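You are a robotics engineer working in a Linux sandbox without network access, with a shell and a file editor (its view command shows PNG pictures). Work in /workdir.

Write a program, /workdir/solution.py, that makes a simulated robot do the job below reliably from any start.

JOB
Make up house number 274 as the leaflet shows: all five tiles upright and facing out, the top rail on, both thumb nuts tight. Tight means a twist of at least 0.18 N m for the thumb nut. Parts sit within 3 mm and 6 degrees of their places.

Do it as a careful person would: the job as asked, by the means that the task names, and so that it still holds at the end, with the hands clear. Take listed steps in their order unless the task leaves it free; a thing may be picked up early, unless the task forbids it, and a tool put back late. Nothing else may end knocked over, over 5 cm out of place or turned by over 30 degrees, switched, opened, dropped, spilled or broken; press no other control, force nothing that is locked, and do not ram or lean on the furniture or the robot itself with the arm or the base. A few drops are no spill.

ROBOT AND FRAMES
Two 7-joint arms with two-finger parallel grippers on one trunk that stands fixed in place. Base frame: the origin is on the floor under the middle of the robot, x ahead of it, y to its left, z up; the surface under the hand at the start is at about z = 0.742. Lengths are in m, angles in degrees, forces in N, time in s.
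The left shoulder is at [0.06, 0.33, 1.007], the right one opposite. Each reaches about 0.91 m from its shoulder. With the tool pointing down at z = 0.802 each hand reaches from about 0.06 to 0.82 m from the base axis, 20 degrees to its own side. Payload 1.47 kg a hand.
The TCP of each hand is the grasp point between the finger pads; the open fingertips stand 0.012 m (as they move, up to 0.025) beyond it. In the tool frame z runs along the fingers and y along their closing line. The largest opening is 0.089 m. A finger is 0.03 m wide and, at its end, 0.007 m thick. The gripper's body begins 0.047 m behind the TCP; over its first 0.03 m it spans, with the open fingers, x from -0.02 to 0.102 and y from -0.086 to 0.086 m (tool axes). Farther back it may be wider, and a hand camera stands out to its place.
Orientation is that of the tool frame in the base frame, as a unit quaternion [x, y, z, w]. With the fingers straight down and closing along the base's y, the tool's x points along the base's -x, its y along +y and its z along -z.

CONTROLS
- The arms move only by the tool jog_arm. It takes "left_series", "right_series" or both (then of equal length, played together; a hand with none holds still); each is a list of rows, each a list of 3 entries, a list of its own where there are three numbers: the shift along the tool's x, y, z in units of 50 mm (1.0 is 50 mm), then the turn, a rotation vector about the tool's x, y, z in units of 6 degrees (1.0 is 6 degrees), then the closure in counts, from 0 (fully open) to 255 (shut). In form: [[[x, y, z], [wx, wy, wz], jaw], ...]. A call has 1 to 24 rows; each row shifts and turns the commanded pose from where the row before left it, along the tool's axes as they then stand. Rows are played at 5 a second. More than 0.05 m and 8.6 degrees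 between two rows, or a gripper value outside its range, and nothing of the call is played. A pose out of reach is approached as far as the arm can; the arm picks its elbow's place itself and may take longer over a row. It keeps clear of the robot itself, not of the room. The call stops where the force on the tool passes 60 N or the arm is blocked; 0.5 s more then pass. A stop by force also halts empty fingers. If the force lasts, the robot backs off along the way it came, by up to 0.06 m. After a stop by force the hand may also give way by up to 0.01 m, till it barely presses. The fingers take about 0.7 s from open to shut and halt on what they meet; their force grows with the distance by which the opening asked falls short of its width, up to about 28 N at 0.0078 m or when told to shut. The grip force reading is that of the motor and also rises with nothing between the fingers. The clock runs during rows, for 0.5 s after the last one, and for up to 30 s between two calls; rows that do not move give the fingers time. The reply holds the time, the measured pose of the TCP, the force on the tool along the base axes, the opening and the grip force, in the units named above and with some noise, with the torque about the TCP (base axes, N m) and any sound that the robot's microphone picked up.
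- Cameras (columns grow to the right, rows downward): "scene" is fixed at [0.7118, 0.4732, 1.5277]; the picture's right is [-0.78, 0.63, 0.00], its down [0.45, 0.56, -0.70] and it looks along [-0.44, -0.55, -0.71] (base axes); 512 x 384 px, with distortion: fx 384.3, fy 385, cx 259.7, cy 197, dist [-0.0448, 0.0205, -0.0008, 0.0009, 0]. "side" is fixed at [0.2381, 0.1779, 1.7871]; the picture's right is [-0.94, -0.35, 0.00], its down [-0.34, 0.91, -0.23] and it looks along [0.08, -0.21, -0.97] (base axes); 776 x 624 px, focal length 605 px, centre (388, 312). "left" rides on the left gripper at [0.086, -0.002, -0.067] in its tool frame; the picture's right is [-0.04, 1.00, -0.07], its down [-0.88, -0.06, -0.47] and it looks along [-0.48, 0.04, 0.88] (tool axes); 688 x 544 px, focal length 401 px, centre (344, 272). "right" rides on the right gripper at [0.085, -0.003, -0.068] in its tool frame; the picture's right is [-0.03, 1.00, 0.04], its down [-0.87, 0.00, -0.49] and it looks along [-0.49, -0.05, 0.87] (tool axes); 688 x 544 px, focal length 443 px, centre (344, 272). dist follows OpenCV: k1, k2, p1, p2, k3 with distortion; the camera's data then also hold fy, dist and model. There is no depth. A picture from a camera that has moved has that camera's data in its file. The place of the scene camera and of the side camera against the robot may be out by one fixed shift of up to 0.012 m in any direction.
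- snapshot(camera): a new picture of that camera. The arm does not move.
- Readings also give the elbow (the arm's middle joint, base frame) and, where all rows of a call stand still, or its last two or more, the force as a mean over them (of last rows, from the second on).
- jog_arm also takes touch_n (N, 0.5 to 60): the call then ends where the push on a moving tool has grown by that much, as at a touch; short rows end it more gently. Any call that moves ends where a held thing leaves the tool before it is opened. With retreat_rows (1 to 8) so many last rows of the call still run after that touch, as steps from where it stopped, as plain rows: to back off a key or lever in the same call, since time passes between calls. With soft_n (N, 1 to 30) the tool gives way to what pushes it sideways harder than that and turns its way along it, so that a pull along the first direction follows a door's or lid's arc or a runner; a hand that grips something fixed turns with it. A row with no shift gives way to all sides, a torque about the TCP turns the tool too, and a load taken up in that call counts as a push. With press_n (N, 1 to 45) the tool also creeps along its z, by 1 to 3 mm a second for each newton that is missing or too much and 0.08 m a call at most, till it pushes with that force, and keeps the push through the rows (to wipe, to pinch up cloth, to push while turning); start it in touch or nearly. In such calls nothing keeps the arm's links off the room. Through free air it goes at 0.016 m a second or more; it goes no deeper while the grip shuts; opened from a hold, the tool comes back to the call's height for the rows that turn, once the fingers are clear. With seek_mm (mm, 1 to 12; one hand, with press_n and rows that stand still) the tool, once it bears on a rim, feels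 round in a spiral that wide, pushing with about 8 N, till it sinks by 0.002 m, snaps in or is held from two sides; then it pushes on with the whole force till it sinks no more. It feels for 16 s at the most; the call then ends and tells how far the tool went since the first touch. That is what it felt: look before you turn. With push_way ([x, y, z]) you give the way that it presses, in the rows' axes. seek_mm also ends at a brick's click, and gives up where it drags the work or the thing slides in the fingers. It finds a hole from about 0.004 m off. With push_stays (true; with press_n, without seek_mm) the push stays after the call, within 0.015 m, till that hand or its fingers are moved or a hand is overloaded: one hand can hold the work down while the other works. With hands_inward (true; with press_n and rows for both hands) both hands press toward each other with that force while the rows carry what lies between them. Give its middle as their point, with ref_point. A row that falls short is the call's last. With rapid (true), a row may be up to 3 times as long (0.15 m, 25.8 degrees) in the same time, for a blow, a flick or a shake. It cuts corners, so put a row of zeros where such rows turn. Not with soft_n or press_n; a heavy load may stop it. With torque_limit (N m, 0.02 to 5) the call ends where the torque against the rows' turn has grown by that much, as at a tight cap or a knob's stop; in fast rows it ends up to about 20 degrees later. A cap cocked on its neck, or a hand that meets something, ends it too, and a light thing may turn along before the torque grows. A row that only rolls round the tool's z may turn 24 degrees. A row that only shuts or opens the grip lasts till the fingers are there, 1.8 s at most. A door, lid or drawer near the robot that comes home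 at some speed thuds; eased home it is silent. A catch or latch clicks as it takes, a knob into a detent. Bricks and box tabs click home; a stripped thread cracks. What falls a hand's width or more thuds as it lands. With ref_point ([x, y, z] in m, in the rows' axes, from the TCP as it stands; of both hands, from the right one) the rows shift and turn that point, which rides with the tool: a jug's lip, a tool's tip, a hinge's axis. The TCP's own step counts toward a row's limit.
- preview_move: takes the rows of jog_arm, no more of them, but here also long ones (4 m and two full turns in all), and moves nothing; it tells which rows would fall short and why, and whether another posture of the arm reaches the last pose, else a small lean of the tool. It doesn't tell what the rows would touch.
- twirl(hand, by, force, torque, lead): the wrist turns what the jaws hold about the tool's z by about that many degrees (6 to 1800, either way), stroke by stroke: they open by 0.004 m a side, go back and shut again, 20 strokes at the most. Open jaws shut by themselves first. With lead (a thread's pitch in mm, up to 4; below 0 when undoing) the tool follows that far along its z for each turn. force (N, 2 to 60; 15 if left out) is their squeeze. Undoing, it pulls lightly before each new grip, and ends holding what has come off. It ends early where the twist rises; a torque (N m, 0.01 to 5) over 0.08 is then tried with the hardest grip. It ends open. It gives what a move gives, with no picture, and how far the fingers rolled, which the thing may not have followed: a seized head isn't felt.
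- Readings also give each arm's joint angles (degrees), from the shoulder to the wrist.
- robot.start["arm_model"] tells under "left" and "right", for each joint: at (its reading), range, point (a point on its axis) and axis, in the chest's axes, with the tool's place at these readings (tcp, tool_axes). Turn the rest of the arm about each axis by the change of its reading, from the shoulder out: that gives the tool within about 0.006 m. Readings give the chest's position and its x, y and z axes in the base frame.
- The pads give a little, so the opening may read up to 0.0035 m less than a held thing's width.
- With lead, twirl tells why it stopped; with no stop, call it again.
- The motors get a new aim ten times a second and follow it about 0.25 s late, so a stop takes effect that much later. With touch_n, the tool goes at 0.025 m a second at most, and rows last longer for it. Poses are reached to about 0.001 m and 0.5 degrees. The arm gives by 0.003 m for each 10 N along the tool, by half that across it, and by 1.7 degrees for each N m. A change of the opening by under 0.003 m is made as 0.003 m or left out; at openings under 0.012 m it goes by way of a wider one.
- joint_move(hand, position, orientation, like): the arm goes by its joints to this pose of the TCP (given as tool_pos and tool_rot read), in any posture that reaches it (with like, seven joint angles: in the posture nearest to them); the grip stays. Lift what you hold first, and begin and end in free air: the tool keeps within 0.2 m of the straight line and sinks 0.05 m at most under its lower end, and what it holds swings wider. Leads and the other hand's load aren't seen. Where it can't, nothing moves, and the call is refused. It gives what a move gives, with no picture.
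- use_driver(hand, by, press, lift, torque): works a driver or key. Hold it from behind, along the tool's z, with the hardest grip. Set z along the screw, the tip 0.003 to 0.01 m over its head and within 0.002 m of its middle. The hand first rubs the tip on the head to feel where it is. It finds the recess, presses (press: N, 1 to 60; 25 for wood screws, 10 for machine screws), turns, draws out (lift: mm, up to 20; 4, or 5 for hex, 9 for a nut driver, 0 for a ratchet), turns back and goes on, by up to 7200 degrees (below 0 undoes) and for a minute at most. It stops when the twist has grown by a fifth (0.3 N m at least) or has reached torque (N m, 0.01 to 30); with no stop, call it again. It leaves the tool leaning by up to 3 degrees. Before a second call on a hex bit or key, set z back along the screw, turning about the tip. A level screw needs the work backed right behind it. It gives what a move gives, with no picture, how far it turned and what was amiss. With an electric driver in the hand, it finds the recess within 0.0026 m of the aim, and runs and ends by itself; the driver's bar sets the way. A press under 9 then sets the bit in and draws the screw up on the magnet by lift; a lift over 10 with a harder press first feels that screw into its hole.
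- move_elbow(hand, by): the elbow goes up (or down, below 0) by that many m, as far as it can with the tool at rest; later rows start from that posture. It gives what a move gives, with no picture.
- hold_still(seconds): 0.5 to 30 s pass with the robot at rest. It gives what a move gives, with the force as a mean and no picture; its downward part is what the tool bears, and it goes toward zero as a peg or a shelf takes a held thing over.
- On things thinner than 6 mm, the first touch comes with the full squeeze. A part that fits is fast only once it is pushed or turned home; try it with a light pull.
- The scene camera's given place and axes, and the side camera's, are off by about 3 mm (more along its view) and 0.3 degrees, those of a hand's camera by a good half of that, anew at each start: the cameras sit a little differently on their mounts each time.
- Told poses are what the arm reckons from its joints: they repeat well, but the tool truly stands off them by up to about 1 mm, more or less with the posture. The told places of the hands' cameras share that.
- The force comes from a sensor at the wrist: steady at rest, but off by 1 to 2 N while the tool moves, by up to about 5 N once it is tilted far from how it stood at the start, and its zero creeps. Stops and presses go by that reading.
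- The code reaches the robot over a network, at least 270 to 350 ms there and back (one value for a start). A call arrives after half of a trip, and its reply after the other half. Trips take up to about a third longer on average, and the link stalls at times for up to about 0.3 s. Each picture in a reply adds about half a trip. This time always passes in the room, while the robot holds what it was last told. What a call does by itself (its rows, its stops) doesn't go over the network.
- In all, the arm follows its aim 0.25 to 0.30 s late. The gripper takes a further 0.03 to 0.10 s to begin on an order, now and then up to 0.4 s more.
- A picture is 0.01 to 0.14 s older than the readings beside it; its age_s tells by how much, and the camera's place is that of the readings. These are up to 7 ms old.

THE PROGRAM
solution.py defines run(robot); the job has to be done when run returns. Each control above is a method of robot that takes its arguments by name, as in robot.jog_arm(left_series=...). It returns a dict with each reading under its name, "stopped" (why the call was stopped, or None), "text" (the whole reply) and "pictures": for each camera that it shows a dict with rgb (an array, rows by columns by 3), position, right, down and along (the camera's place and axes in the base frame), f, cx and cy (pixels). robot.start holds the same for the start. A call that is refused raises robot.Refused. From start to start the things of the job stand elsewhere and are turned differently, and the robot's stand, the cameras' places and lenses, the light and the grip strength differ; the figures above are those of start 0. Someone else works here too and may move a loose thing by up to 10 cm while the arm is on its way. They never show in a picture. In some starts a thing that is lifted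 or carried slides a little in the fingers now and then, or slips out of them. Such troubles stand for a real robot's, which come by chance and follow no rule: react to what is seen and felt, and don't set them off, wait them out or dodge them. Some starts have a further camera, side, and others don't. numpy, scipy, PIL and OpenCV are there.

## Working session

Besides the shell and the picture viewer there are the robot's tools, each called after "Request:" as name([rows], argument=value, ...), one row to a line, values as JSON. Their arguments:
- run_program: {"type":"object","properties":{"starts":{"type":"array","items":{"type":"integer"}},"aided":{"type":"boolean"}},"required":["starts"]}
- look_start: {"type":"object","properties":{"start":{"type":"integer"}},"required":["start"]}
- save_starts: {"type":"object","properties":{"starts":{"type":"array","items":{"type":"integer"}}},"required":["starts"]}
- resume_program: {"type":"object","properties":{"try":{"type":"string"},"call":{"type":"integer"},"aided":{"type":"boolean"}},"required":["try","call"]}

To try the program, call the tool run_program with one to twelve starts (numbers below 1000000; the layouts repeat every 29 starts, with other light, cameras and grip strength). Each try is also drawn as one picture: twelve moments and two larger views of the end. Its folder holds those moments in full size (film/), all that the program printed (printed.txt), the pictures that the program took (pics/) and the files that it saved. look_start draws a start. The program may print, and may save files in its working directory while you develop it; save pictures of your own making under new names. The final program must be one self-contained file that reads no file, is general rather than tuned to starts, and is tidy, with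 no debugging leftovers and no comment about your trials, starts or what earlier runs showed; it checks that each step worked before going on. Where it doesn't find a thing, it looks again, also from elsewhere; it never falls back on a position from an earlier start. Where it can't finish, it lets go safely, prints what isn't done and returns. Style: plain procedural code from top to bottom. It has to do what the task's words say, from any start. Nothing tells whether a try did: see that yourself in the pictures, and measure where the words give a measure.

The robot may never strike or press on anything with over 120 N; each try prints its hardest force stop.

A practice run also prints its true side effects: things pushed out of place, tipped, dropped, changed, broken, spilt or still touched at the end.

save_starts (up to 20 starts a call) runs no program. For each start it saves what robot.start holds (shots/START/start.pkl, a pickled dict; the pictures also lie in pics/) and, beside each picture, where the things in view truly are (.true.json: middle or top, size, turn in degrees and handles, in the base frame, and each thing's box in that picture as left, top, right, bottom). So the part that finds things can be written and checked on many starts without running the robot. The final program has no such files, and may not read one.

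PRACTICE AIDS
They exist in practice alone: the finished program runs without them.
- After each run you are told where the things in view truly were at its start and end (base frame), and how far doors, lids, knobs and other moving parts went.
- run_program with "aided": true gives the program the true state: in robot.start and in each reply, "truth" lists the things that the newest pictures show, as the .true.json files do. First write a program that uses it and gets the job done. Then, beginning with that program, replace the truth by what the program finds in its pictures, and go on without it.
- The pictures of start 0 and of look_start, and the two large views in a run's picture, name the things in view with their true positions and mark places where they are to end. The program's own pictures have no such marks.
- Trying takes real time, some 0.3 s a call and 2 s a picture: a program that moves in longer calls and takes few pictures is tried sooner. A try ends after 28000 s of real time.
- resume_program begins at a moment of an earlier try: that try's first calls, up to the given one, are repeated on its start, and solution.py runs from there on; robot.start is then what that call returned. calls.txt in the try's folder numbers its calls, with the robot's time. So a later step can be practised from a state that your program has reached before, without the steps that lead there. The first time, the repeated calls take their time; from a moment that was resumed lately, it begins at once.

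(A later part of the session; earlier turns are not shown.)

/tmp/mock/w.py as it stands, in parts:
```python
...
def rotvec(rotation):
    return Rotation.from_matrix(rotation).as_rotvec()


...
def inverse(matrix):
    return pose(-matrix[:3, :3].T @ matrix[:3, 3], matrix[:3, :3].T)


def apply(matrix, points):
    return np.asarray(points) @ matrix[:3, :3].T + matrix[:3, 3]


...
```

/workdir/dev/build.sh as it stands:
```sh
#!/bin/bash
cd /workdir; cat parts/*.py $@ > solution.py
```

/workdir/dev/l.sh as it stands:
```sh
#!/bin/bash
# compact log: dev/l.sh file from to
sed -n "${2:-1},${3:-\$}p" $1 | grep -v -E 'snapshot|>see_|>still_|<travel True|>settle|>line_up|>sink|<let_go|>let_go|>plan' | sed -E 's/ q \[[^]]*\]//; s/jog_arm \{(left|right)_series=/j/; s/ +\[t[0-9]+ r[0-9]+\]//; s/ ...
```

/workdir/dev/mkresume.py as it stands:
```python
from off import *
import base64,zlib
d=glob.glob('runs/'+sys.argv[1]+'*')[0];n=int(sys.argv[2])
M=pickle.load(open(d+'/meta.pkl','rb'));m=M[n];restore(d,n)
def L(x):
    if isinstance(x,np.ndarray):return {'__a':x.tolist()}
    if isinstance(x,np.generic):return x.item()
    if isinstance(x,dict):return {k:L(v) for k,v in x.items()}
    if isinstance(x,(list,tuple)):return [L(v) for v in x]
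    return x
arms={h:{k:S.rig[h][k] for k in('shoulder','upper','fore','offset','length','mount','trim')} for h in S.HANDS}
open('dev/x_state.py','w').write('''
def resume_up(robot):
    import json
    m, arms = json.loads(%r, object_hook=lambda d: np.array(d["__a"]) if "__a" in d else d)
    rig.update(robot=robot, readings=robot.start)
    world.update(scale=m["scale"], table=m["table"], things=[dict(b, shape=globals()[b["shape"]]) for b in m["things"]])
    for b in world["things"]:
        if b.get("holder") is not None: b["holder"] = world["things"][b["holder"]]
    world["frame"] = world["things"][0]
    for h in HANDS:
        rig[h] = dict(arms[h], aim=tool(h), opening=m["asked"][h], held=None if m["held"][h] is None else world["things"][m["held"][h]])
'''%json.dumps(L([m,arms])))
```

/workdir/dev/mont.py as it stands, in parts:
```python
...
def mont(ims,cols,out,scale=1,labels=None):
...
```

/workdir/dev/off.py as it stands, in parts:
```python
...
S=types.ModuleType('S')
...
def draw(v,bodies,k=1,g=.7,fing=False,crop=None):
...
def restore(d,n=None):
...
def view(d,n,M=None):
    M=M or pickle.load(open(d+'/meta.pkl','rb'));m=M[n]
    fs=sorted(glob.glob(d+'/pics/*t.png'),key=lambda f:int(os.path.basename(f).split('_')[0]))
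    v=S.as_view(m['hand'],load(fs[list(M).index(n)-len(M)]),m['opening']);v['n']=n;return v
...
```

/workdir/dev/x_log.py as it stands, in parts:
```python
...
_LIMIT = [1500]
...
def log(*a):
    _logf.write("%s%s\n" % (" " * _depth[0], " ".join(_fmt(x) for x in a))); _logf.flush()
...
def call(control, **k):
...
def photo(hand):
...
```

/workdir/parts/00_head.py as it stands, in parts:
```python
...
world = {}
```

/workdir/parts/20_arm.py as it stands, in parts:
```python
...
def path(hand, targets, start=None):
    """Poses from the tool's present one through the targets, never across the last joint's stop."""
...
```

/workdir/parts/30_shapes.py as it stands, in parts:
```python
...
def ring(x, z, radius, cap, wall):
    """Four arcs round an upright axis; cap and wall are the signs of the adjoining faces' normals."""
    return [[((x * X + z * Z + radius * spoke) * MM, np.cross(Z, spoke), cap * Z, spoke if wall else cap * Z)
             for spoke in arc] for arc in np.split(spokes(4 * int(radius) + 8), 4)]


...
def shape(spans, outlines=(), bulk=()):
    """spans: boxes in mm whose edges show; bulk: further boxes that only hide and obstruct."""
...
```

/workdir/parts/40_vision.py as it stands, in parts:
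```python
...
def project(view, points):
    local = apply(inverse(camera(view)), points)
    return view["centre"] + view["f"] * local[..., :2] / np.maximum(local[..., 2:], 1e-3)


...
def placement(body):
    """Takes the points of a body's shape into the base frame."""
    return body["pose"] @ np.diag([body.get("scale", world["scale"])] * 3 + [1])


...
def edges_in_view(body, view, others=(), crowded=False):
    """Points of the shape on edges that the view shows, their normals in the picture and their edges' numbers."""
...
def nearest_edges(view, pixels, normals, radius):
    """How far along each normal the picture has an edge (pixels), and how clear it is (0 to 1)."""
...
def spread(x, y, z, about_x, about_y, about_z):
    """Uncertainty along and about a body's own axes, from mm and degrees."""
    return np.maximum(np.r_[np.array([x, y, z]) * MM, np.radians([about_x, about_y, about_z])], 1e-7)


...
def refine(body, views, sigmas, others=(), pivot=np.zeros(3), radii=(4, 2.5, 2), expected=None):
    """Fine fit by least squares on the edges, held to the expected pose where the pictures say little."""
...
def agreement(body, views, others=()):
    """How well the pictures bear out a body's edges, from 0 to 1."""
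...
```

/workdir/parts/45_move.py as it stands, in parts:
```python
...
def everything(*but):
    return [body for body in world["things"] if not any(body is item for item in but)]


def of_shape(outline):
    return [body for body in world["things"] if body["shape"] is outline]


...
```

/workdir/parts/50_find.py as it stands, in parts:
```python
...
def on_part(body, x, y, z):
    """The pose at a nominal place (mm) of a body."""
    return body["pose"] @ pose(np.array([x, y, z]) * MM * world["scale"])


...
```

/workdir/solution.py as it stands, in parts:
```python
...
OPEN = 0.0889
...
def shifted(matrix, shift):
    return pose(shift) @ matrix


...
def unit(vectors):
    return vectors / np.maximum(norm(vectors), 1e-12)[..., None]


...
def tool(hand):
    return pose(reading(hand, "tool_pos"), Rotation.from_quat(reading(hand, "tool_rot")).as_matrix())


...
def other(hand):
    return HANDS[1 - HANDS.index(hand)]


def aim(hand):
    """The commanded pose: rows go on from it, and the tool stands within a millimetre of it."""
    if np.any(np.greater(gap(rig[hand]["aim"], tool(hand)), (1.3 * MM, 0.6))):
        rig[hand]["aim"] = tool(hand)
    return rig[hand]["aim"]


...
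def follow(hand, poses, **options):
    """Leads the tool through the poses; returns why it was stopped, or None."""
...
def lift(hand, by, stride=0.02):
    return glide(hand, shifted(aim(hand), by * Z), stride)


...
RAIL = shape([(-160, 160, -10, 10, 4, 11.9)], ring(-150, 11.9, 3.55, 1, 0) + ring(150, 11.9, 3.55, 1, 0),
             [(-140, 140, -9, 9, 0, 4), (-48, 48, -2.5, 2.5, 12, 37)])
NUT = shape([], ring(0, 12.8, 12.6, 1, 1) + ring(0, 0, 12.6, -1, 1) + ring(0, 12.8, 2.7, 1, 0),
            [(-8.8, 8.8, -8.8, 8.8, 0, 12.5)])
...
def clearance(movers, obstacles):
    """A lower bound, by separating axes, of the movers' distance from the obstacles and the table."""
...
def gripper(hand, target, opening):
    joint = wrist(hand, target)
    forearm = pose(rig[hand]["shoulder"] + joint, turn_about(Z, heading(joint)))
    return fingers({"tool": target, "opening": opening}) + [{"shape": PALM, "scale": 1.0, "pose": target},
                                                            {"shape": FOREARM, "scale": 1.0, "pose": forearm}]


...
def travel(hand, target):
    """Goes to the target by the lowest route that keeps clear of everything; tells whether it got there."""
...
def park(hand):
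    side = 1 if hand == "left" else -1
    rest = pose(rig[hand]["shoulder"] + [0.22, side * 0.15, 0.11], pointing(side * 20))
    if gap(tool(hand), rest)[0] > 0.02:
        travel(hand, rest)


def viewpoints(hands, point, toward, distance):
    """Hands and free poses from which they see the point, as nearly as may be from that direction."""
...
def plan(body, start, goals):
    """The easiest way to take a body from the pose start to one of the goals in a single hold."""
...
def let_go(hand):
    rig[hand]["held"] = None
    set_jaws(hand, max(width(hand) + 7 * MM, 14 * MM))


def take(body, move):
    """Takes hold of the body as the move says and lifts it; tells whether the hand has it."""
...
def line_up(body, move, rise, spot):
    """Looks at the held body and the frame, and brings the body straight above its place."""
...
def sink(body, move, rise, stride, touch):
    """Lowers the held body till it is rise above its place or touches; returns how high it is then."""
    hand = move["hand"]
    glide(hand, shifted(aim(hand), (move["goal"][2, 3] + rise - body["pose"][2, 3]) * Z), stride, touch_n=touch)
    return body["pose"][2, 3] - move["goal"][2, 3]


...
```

View /workdir/pics/m.png

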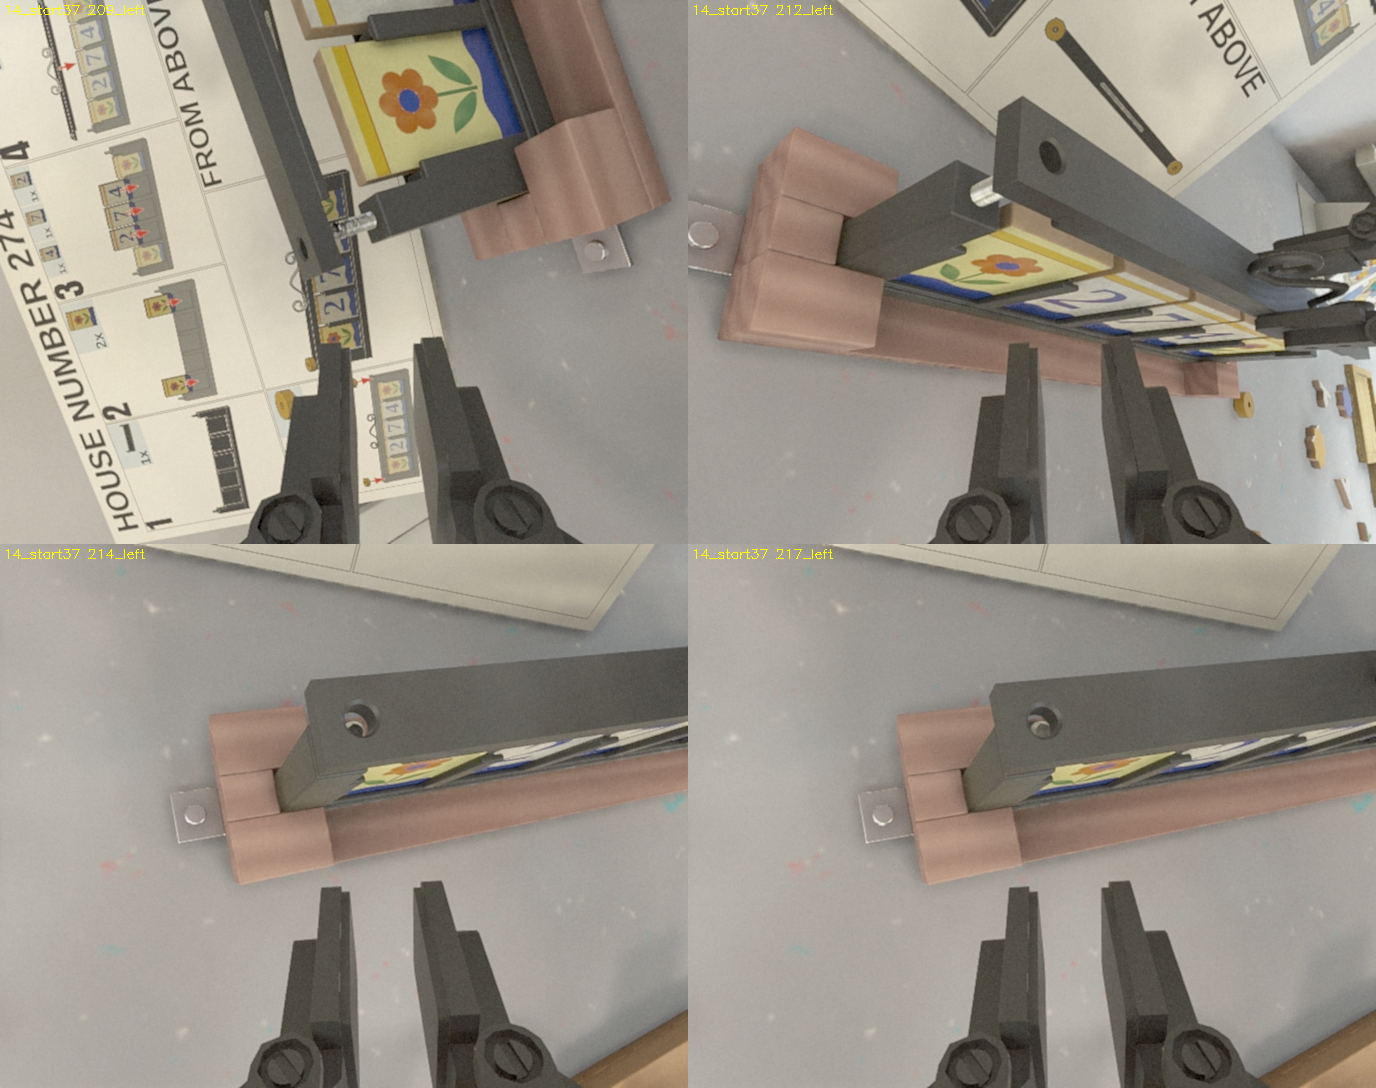

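```bash
cd /workdir && cat > dev/t10.py <<'E'
from off import *
d='runs/014_start37'
restore(d,26);V=[view(d,n) for n in(26,29,31)]
F=S.world['frame'];r=S.of_shape(S.RAIL)[0]
print('before',(S.inverse(F['pose'])@r['pose'])[:3,3]*1000/S.world['scale'],S.world['scale'])
F0=F['pose'];S.refine(F,V,S.spread(2,2,2,.1,.1,.3),S.everything(),radii=(8,5,3,2));print((S.inverse(F0)@F['pose'])[:3,3]*1000,S.agreement(F,V,S.everything()))
S.refine(r,V,S.spread(3,3,3,1,1,1),S.everything(),radii=(8,5,3,2));m=S.inverse(F['pose'])@r['pose'];print(m[:3,3]*1000/S.world['scale'],np.degrees(S.rotvec(m[:3,:3])),S.agreement(r,V,S.everything()))
c=S.on_part(F,-145,0,115)[:3,3]
mont([draw(v,b,3,.5,crop=(c,(520,480))) for b in ([],[F,r]) for v in V],3,'pics/m.png')
E
python3 dev/t10.py
```

```text
before [  0.513  -0.169 121.855] 1.0316262004216188
[0.542 1.22  0.741] 0.6128259413438292
[ -2.088  -0.418 122.041] [ -0.619   0.518 179.98 ] 0.6354943569025648
```

View /workdir/pics/m.png

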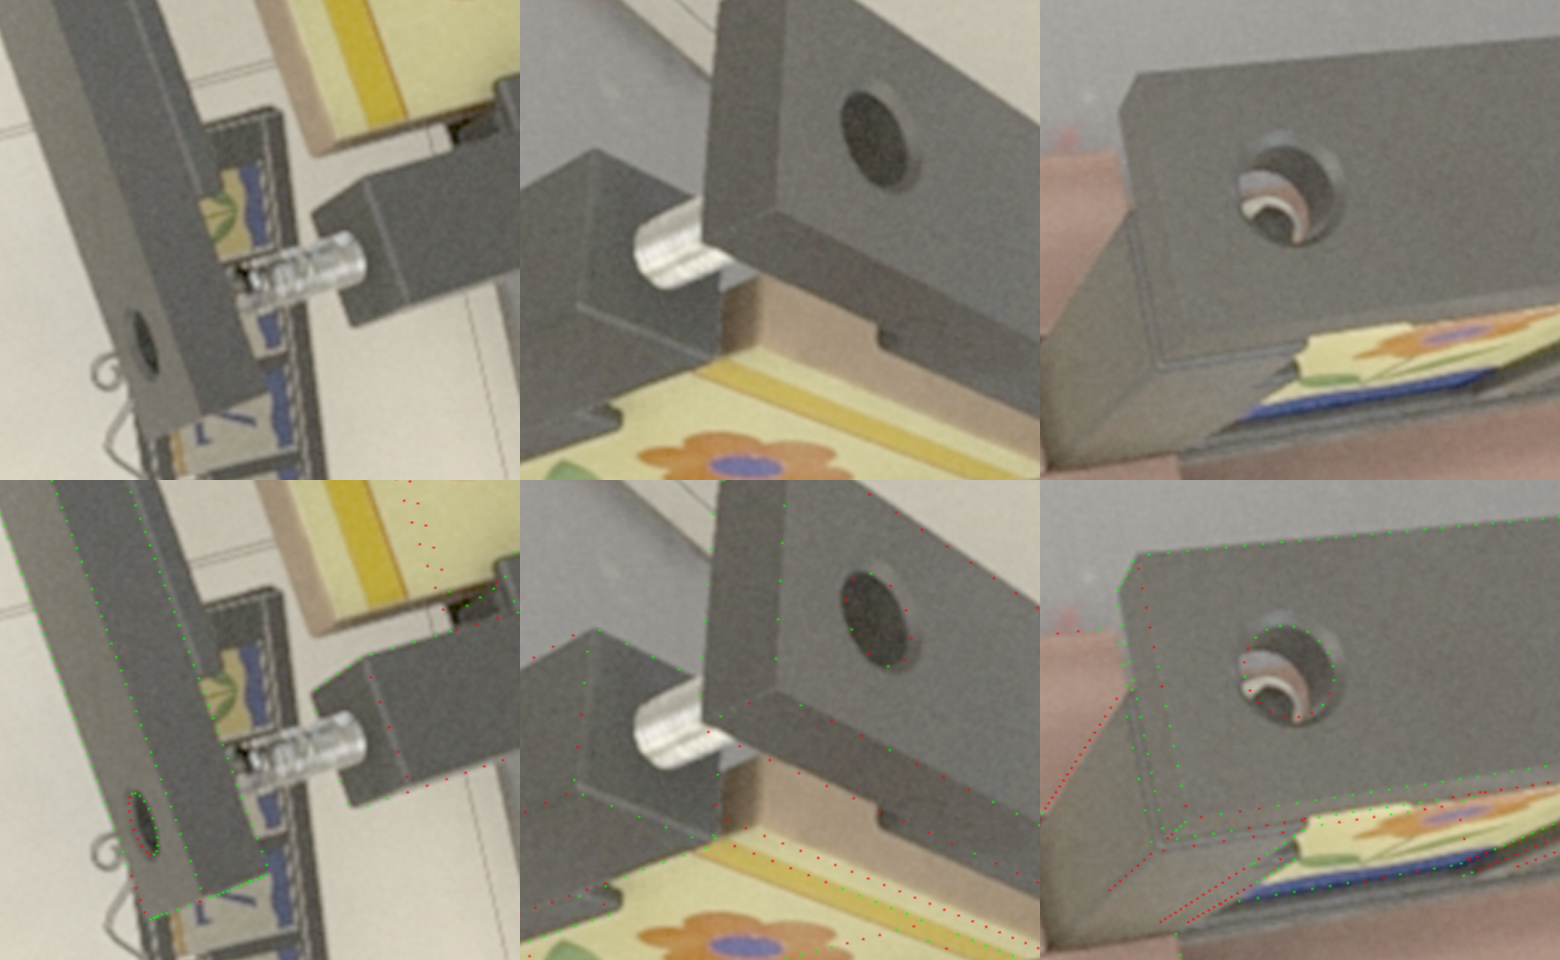

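```bash
cd /workdir && cat > dev/t11.py <<'E'
from off import *
d='runs/014_start37'
ims=[]
for n in (16,21,32,35):
    v=restore(d,n);im=draw(v,[],2,.45);ims.append(im[200:800,480:900])
mont(ims,4,'pics/m.png')
E
python3 dev/t11.py
```

```text
(no output)
```

View /workdir/pics/m.png

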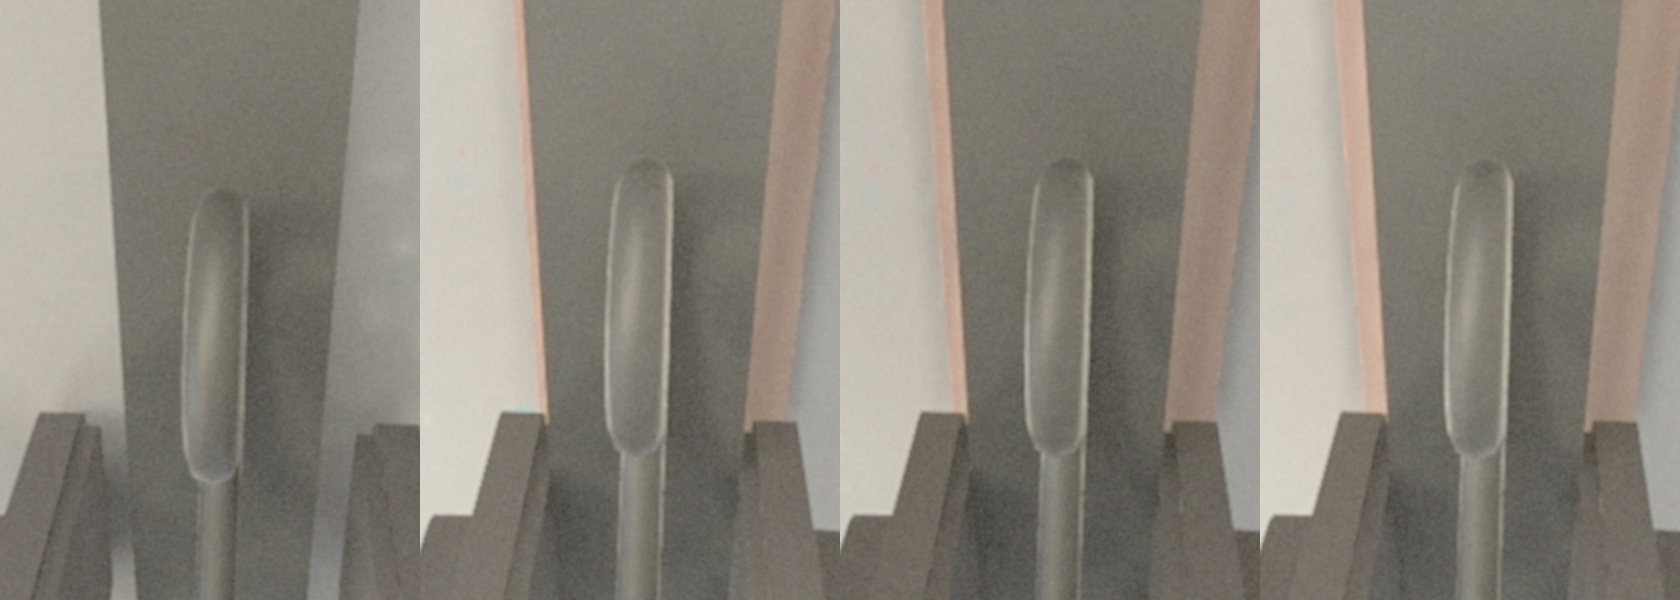

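```bash
cd /workdir
python3 dev/mkresume.py 014 35 && cat > dev/x_2.py <<'E'
def peek(point, toward, d=.13, hand="left"):
    for h, target in itertools.islice(viewpoints((hand,), point, unit(toward), d), 30):
        if clearance(gripper(h, target, OPEN), gripper(other(h), tool(other(h)), OPEN)) > .03 and travel(h, target): return photo(h)
def run(robot):
    resume_up(robot)
    rail = of_shape(RAIL)[0]; F = world["frame"]; hand = "right"; R = F["pose"][:3, :3]
    for k in range(3):
        follow(hand, [aim(hand)] * 8, press_n=8, soft_n=2)
        photo("left")
    let_go(hand); lift(hand, .05); rail["pose"] = on_part(F, 0, 0, 100); park(hand)
    peek(on_part(F, -140, 0, 115)[:3, 3], R @ [-.2, -1, .35])
    peek(on_part(F, -140, 0, 115)[:3, 3], R @ [-1, 0, .35])
    peek(on_part(F, -140, 0, 115)[:3, 3], R @ [-.5, 1, .5])
    nut = min(of_shape(NUT), key=lambda n: -n["pose"][1, 3])
    move = plan(nut, nut["pose"], [on_part(F, -150, 0, 112.5)]); hand = move["hand"]
    take(nut, move)
    travel(hand, shifted(move["goal"] @ move["hold"], .04 * Z))
    line_up(nut, move, .02, (0, 0, 0)); line_up(nut, move, .013, (0, 0, 0))
    peek(on_part(F, -150, 0, 118)[:3, 3], R @ [0.3, -1, .3], .16, "right")
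    photo(hand)
    sink(nut, move, 0, .001, 3)
    photo(hand); photo("right")
_LIMIT[0] = 500
E
bash dev/build.sh dev/x_log.py dev/x_state.py dev/x_2.py; grep -c while solution.py; python3 -c "compile(open('solution.py').read(),'s','exec')"
```

```text
0
```

Request:
resume_program(try="014_start37", call=184)

```text
start 37: the program ran to its end; ended at 447 s after 40 calls; force stops 0; side effects: sign nut0 is still touched; picture: runs/015_start37/film.png
truly, at the start (base frame, m): sprig tile middle [0.34, 0.124, 0.792], turned 84.0 degrees; number two tile middle [0.347, 0.198, 0.792], turned 84.0 degrees; number seven tile middle [0.343, -0.206, 0.792], turned 97.0 degrees; number four tile middle [0.352, -0.28, 0.792], turned -82.0 degrees; sprig tile middle [0.325, -0.024, 0.792], turned -95.0 degrees; top rail middle [0.437, -0.173, 0.762], turned -90.0 degrees; thumb nut middle [0.468, 0.184, 0.75], turned 11.0 degrees; thumb nut middle [0.503, -0.41, 0.75], turned -163.0 degrees; number one tile middle [0.334, -0.132, 0.792], turned -83.0 degrees; sign frame middle [0.543, -0.132, 0.812], turned -90.0 degrees; number nine tile middle [0.333, 0.05, 0.792], turned -96.0 degrees; slotted holder middle [0.336, 0.087, 0.754], turned -96.0 degrees; slotted holder middle [0.347, -0.243, 0.754], turned -83.0 degrees; number five tile middle [0.36, -0.354, 0.792], turned -83.0 degrees; leaflet middle [0.766, -0.007, 0.881], turned -103.0 degrees
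truly, at the end (base frame, m): sprig tile middle [0.542, -0.248, 0.809], turned -91.0 degrees; number two tile middle [0.543, -0.076, 0.809], turned -91.0 degrees; number seven tile middle [0.543, -0.133, 0.809], turned -90.0 degrees; number four tile middle [0.542, -0.19, 0.809], turned -90.0 degrees; sprig tile middle [0.544, -0.017, 0.809], turned -90.0 degrees; top rail middle [0.543, -0.132, 0.866], turned -91.0 degrees; thumb nut middle [0.545, 0.023, 0.876], turned -68.0 degrees; thumb nut middle [0.503, -0.41, 0.75], turned -163.0 degrees; sign frame middle [0.543, -0.133, 0.812], turned -90.0 degrees; leaflet middle [0.766, -0.007, 0.881], turned -103.0 degrees; number nine tile middle [0.333, 0.05, 0.792], turned -96.0 degrees; number one tile middle [0.334, -0.132, 0.792], turned -83.0 degrees; slotted holder middle [0.336, 0.087, 0.754], turned -96.0 degrees; slotted holder middle [0.347, -0.243, 0.754], turned -83.0 degrees; number five tile middle [0.36, -0.354, 0.792], turned -83.0 degrees
```

```bash
cd /workdir && W=300 dev/l.sh runs/015_start37/log.txt | grep -v settle;  grep snapshot runs/015_start37/log.txt | awk '{printf "%s ",$1}'; tail -3 runs/015_start37/calls.txt
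```

```text
#1 j8 press_n=8 soft_n=2} <542.2 -130.3 873.4 y89.7 t0.2@-135> w20.8 F [-1.3, -1.4, 5.9] T [0.03, 0.1, 0.02] 
#3 j8 press_n=8 soft_n=2} <542.2 -130.3 873.4 y89.7 t0.2@-135> w20.8 F [-0.7, 0.1, 5.4] T [0.07, 0.08, 0.01] 
#5 j8 press_n=8 soft_n=2} <542.2 -130.3 873.4 y89.7 t0.2@-135> w20.8 F [-1.3, -0.2, 7.0] T [0.02, 0.1, -0.01] 
#7 j2} <542.2 -130.3 873.4 y89.7 t0.2@-135> w28.3 F [-0.2, -0.2, 0.0] T [0.04, -0.02, 0.0] 
#8 j3} <541.0 -130.9 918.1 y89.7 t0.2@-135> w28.3 F [-0.7, -0.5, -0.4] T [0.09, -0.08, -0.01] 
>travel right <280.1 -480.1 1117.0 y-20.0 t0.0@0>
#9 j17} <279.5 -478.3 1118.9 y-20.3 t0.5@-10> w28.3 F [-0.2, 0.0, -0.3] T [0.02, -0.03, 0.0] 
>travel left <487.9 80.4 899.0 y-123.3 t60.0@-33>
#10 j19} <488.1 80.2 899.5 y-123.3 t59.8@-33> w15.6 F [-1.1, 0.3, -0.7] T [-0.08, -0.19, 0.02] 
>travel left <553.7 -1.4 926.3 y87.7 t25.0@-103>
#12 j24} <536.0 19.9 919.7 y29.9 t27.9@-70> w15.6 F [-1.0, 0.5, -0.5] T [-0.1, -0.16, 0.04] 
#13 j9} <554.0 -1.1 925.9 y88.1 t25.1@-103> w15.6 F [-0.1, 1.2, 0.0] T [-0.16, -0.04, 0.02] 
>travel left <516.0 13.8 923.5 y24.0 t25.0@-103>
#15 j10} <515.7 14.3 923.2 y23.9 t25.3@-103> w15.6 F [-0.5, 0.9, -0.4] T [-0.14, -0.06, 0.05] 
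#16 move_elbow {hand=left by=0.2} <516.1 13.7 924.2 y24.0 t25.1@-103> w15.6 F [-0.5, 1.0, -0.5] T [-0.17, -0.07, 0.04] left hand out of reach, approached as far as the arm can: row 1
<plan  NUT<467.0 184.3 743.0 y-1.7 t0.0@133> fit0.74
>take NUT<467.0 184.3 743.0 y-1.7 t0.0@133> fit0.74 
>travel left <467.0 184.3 819.9 y-1.7 t0.0@-46>
#18 j13} <466.8 183.9 819.9 y-1.7 t0.3@-135> w37.6 F [0.2, 0.4, 0.1] T [-0.06, 0.0, 0.01] 
<still_there True NUT<467.2 184.5 743.1 y-1.7 t0.0@133> fit0.60
#20 j5 touch_n=6} <466.9 184.4 794.8 y-1.7 t0.3@-135> w37.6 F [0.2, 0.4, 0.0] T [-0.06, 0.03, 0.0] 
<still_there True NUT<467.3 184.3 743.1 y-1.7 t0.0@133> fit0.55
#22 j5 touch_n=6} <466.2 184.0 769.6 y-1.7 t0.3@-135> w37.6 F [-0.1, 0.3, 0.0] T [-0.04, -0.02, 0.0] 
<still_there True NUT<467.8 184.4 743.3 y-1.7 t0.0@133> fit0.54
#24 j1} <467.3 183.9 769.9 y-1.7 t0.3@-135> w37.6 F [-0.1, 0.5, -0.2] T [-0.07, -0.01, 0.01] 
#25 j2} <467.2 183.9 769.7 y-1.7 t0.3@-135> w24.8 F [-0.1, 0.5, -0.2] T [-0.07, -0.02, 0.0] 
#26 j4} <467.1 184.1 805.3 y-1.7 t0.3@-135> w24.8 F [-0.1, 0.4, -0.6] T [-0.06, -0.01, 0.0] 
<take True NUT<467.7 184.6 778.9 y-1.7 t0.0@133> fit0.54
>travel left <542.7 23.7 925.7 y-90.5 t0.0@-49>
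#27 j21} <542.1 24.1 925.7 y-90.3 t0.3@-161> w24.8 F [-0.3, 0.4, -0.4] T [-0.06, -0.04, 0.0] 
<see_in_hand True NUT<542.5 24.0 899.4 y-90.3 t1.1@-90> fit0.45
<see_frame 0.6775
#29 j3} <542.1 24.8 904.5 y-90.5 t1.3@-97> w24.8 F [-0.1, 0.2, -0.4] T [-0.02, -0.01, 0.0] 
#30 j1} <543.1 24.7 905.7 y-90.5 t1.3@-97> w24.8 F [-0.2, 0.3, -0.4] T [-0.04, -0.04, 0.0] 
<line_up True NUT<543.5 24.0 879.4 y-90.5 t0.1@131> fit0.45
<see_in_hand True NUT<543.8 25.0 878.8 y-90.5 t0.6@-97> fit0.53
<see_frame 0.6815
#32 j1} <544.3 24.7 899.1 y-90.5 t1.8@-100> w24.8 F [0.0, 0.2, -0.2] T [-0.03, -0.01, 0.01] 
#33 j1} <544.3 24.6 899.4 y-90.5 t1.8@-95> w24.8 F [0.0, 0.3, -0.3] T [-0.06, -0.01, 0.0] 
<line_up True NUT<545.0 24.6 872.5 y-90.5 t0.1@-134> fit0.53
>travel right <407.1 -39.3 997.6 y179.1 t40.0@36>
#34 j24} <378.5 -134.5 1021.4 y139.4 t31.0@35> w28.3 F [0.2, -0.4, 0.3] T [0.02, 0.05, 0.01] 
#35 j7} <407.6 -39.8 998.4 y179.3 t39.8@36> w28.3 F [0.1, -0.5, 0.6] T [0.01, 0.07, 0.04] 
#38 j14 touch_n=3} <544.6 24.3 894.0 y-90.5 t1.8@-100> w24.8 F [-0.8, 0.1, -0.5] T [-0.06, 0.01, 0.0] stopped in row 8 (left hand): the force on the tool changed by as much as was asked; the commanded pose now lies on the row's line, as far along as the tool got
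<sink 0.008167 NUT<545.2 24.3 867.1 y-90.5 t0.1@-41> fit0.53
#2 #4 #6 #11 #14 #17 #19 #21 #23 #28 #31 #36 #37 #39 #40 222 445.8 s jog_arm
223 446.2 s snapshot
224 446.7 s snapshot
```

```bash
cd /workdir && cat > dev/crop.py <<'E'
from off import *
# crop.py RUN shape index k size cols n1 n2r ...
d=glob.glob('runs/'+sys.argv[1]+'*')[0];ims=[]
for n in sys.argv[7:]:
    v=restore(d,int(n.rstrip('r')));b=S.of_shape(getattr(S,sys.argv[2]))[int(sys.argv[3])];z=int(sys.argv[5])
    ims.append(draw(v,[] if 'r' in n else [b for b in S.everything() if len(b['shape']['edges'])],float(sys.argv[4]),float(os.environ.get('G',.6)),'r' not in n,(S.on_part(b,float(os.environ.get('OX',0)),0,float(os.environ.get('OZ',0)))[:3,3],(z,z))))
mont(ims,int(sys.argv[6]),'pics/m.png',1,sys.argv[7:])
E
python3 - <<'E'
import sys;sys.path.insert(0,'dev')
from off import *
restore('runs/015_start37',40);print([b['pose'][:3,3] for b in S.of_shape(S.NUT)])
E
python3 dev/crop.py 015 NUT 0 2.2 400 4 21r 23r 31r 36r 21 23 31 40
```

```text
[array([ 0.502, -0.409,  0.743]), array([0.545, 0.024, 0.867])]
```

View /workdir/pics/m.png

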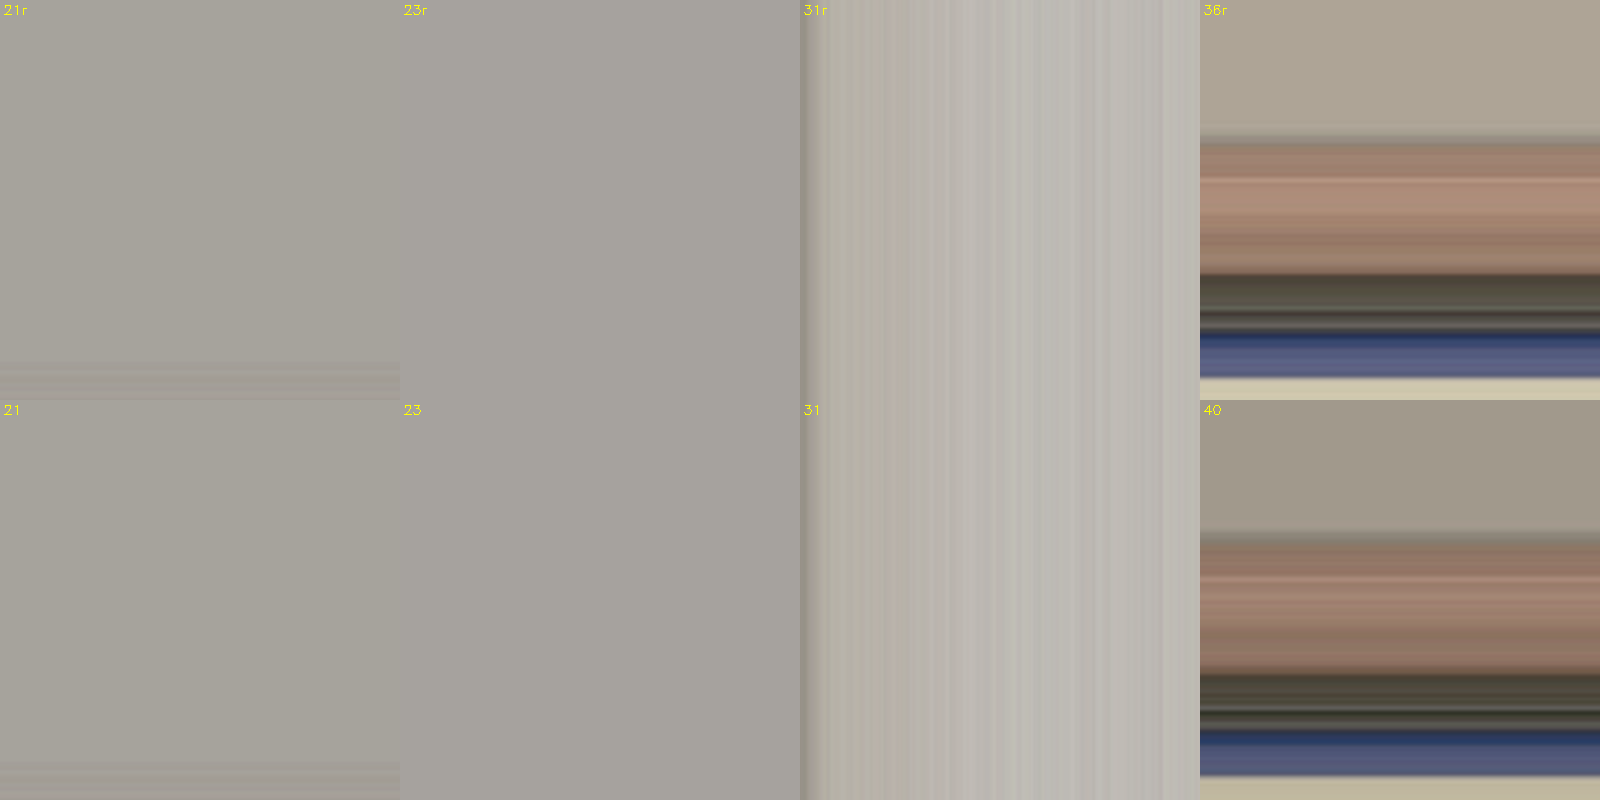

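```bash
cd /workdir && python3 dev/crop.py 015 NUT 1 2.6 400 4 21r 23r 31r 36r 21 23 31 40
```

```text
(no output)
```

View /workdir/pics/m.png

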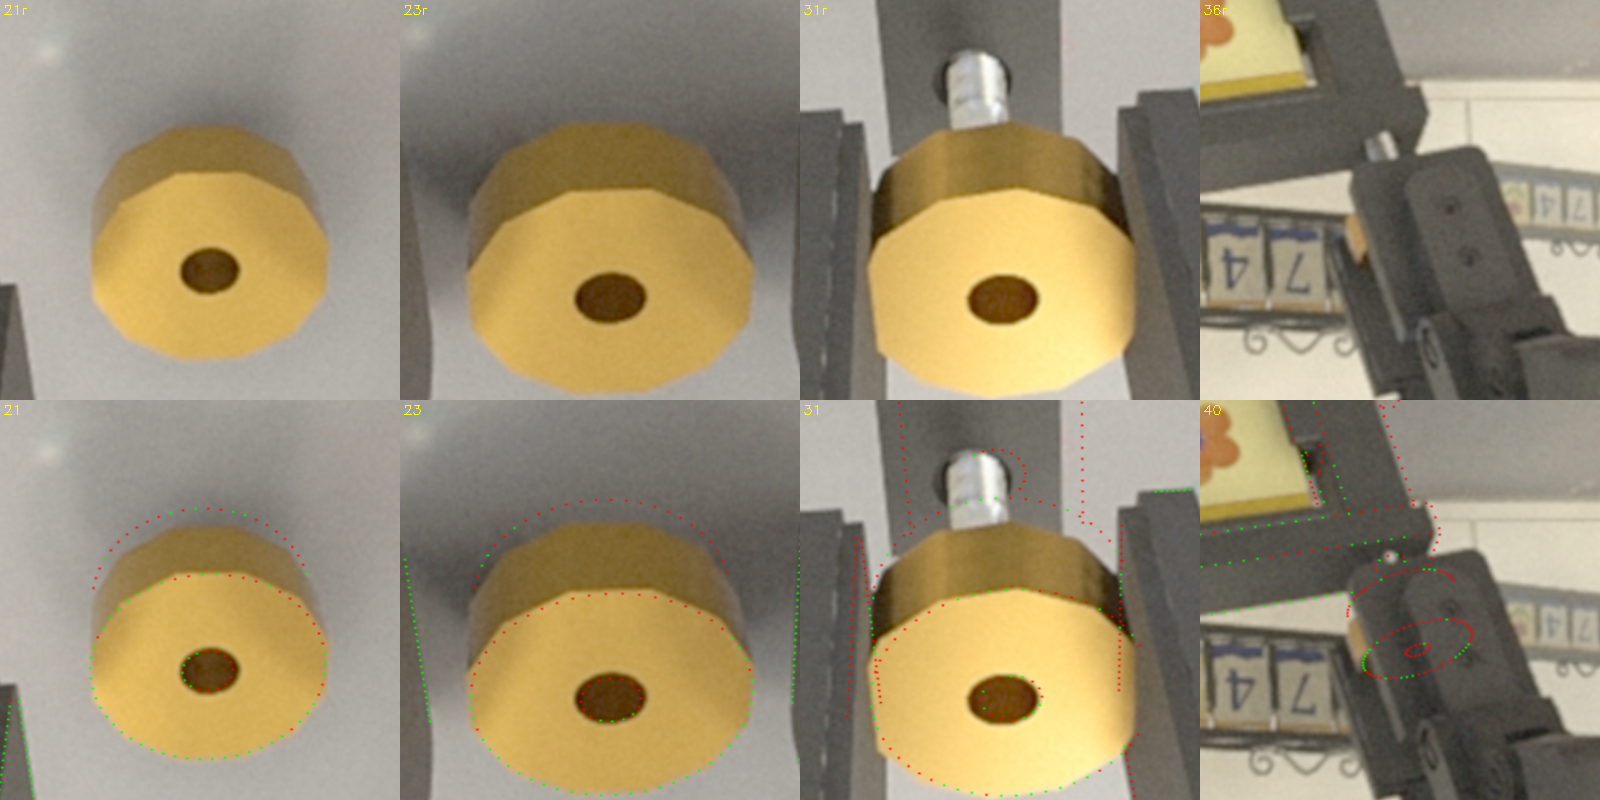

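```bash
cd /workdir
python3 dev/mkresume.py 015 40 && cat > dev/x_2.py <<'E'
def run(robot):
    resume_up(robot)
    hand = "left"
    for k in range(4):
        r = call("twirl", hand=hand, by=[360, 720, 1440, 720][k], lead=1.25, torque=.26)
        log(r["text"][:700]); log([k for k in r if not k.startswith(("left", "right"))], r["stopped"])
        photo(hand); photo("right")
_LIMIT[0] = 500
E
bash dev/build.sh dev/x_log.py dev/x_state.py dev/x_2.py; grep -c while solution.py; python3 -c "compile(open('solution.py').read(),'s','exec')"
```

```text
0
```

Request:
resume_program(try="015_start37", call=222)

```text
start 37: the program ran to its end; ended at 626 s after 12 calls; force stops 0; side effects: the hand isn't clear of sign nut0; picture: runs/016_start37/film.png
truly, at the start (base frame, m): sprig tile middle [0.34, 0.124, 0.792], turned 84.0 degrees; number two tile middle [0.347, 0.198, 0.792], turned 84.0 degrees; number seven tile middle [0.343, -0.206, 0.792], turned 97.0 degrees; number four tile middle [0.352, -0.28, 0.792], turned -82.0 degrees; sprig tile middle [0.325, -0.024, 0.792], turned -95.0 degrees; top rail middle [0.437, -0.173, 0.762], turned -90.0 degrees; thumb nut middle [0.468, 0.184, 0.75], turned 11.0 degrees; thumb nut middle [0.503, -0.41, 0.75], turned -163.0 degrees; number one tile middle [0.334, -0.132, 0.792], turned -83.0 degrees; sign frame middle [0.543, -0.132, 0.812], turned -90.0 degrees; number nine tile middle [0.333, 0.05, 0.792], turned -96.0 degrees; slotted holder middle [0.336, 0.087, 0.754], turned -96.0 degrees; slotted holder middle [0.347, -0.243, 0.754], turned -83.0 degrees; number five tile middle [0.36, -0.354, 0.792], turned -83.0 degrees; leaflet middle [0.766, -0.007, 0.881], turned -103.0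 degrees
truly, at the end (base frame, m): sprig tile middle [0.541, -0.248, 0.809], turned -90.0 degrees; number two tile middle [0.544, -0.076, 0.809], turned -90.0 degrees; number seven tile middle [0.543, -0.133, 0.809], turned -90.0 degrees; number four tile middle [0.543, -0.19, 0.809], turned -90.0 degrees; sprig tile middle [0.544, -0.017, 0.809], turned -90.0 degrees; top rail middle [0.542, -0.133, 0.866], turned -90.0 degrees; thumb nut middle [0.544, 0.023, 0.866], turned 68.0 degrees; thumb nut middle [0.503, -0.41, 0.75], turned -163.0 degrees; sign frame middle [0.543, -0.132, 0.812], turned -90.0 degrees; leaflet middle [0.766, -0.007, 0.881], turned -103.0 degrees; number nine tile middle [0.333, 0.05, 0.792], turned -96.0 degrees; number one tile middle [0.334, -0.132, 0.792], turned -83.0 degrees; slotted holder middle [0.336, 0.087, 0.754], turned -96.0 degrees; slotted holder middle [0.347, -0.243, 0.754], turned -83.0 degrees; number five tile middle [0.36, -0.354, 0.792], turned -83.0 degrees
```

```bash
cd /workdir && grep -v -E '^(left|right)_|snapshot' runs/016_start37/log.txt | cut -c1-700
```

```text
#1 twirl {hand=left by=360 lead=1.25 torque=0.26} <543.1 24.8 891.0 y-91.7 t1.8@-117> w38.0 F [-0.2, 0.6, 0.0] T [-0.09, -0.03, -0.01] q [6, 26, 31, 99, -13, 59, -51] fingers rolled: 360.0|strokes: 4
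time_s: 474.0
[stopped, text, time_s, chest position, chest axes, fingers rolled..8] None
#4 twirl {hand=left by=720 lead=1.25 torque=0.26} <542.8 24.1 888.7 y-91.4 t2.1@-123> w38.0 F [0.0, 0.5, -0.1] T [-0.08, 0.0, -0.01] q [10, 26, 25, 99, -10, 58, -53] fingers rolled: 720.0|strokes: 6
time_s: 525.3
[stopped, text, time_s, chest position, chest axes, fingers rolled..8] None
#7 twirl {hand=left by=1440 lead=1.25 torque=0.26} <542.6 23.5 885.4 y138.0 t1.6@-150> w38.0 F [-0.2, 0.2, -0.2] T [-0.03, -0.03, 0.01] q [-6, 32, 46, 97, -24, 62, -174] fingers rolled: 1030.0|strokes: 7
time_s: 589.0
[stopped, text, time_s, chest position, chest axes, fingers rolled..8] None
#10 twirl {hand=left by=720 lead=1.25 torque=0.26} <543.9 22.7 885.3 y-89.7 t1.5@-143> w38.0 F [0.3, 0.5, 0.1] T [-0.08, 0.05, 0.0] q [13, 26, 22, 98, -10, 59, -51] fingers rolled: 271.0|strokes: 4|stopped: the twist at the wrist rose to the torque asked for
time_s: 624.9
[stopped, text, time_s, chest position, chest axes, fingers rolled..8] the twist at the wrist rose to the torque asked for
```

```bash
cd /workdir
cat > dev/t10.py <<'E'
from off import *
from scipy.optimize import minimize
d='runs/015_start37'
restore(d,23);V=[view(d,n) for n in(19,21,23)];n=S.of_shape(S.NUT)[1]
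def mk(p):return S.shape([],S.ring(0,p[0],p[1],1,1)+S.ring(0,p[2],p[1],-1,1)+S.ring(0,p[0],p[3],1,0),[(-8.6,8.6,-8.6,8.6,p[2],p[0]-.2)])
P0=n['pose']
def f(p,r):
    b=dict(n,shape=mk(p),pose=S.shifted(P0,[p[4]/1000,p[5]/1000,0]));t=[]
    for v in V:
        l,nn,_=S.edges_in_view(b,v);o,c=S.nearest_edges(v,S.project(v,S.apply(S.placement(b),l)),nn,r);t+=list(np.log(1+o**2))
    return np.mean(t)
p=[13,12.5,4,3,0,0]
for r in (5,3):
    R=minimize(f,p,args=(r,),method='Powell',options=dict(maxfev=500));p=R.x;print(p,R.fun)
E
python3 dev/t10.py; tail -2 runs/016_start37/calls.txt;  OZ=-3 python3 dev/crop.py 016 NUT 1 3 400 4 2r 5r 8r 11r 3r 6r 9r 12r
```

```text
[12.671 12.78   3.789  3.115  0.003  0.054] 0.2793793842140762
[12.671 12.78   3.789  3.115  0.003  0.054] 0.2793793842140762
233 625.2 s snapshot
234 625.8 s snapshot
```

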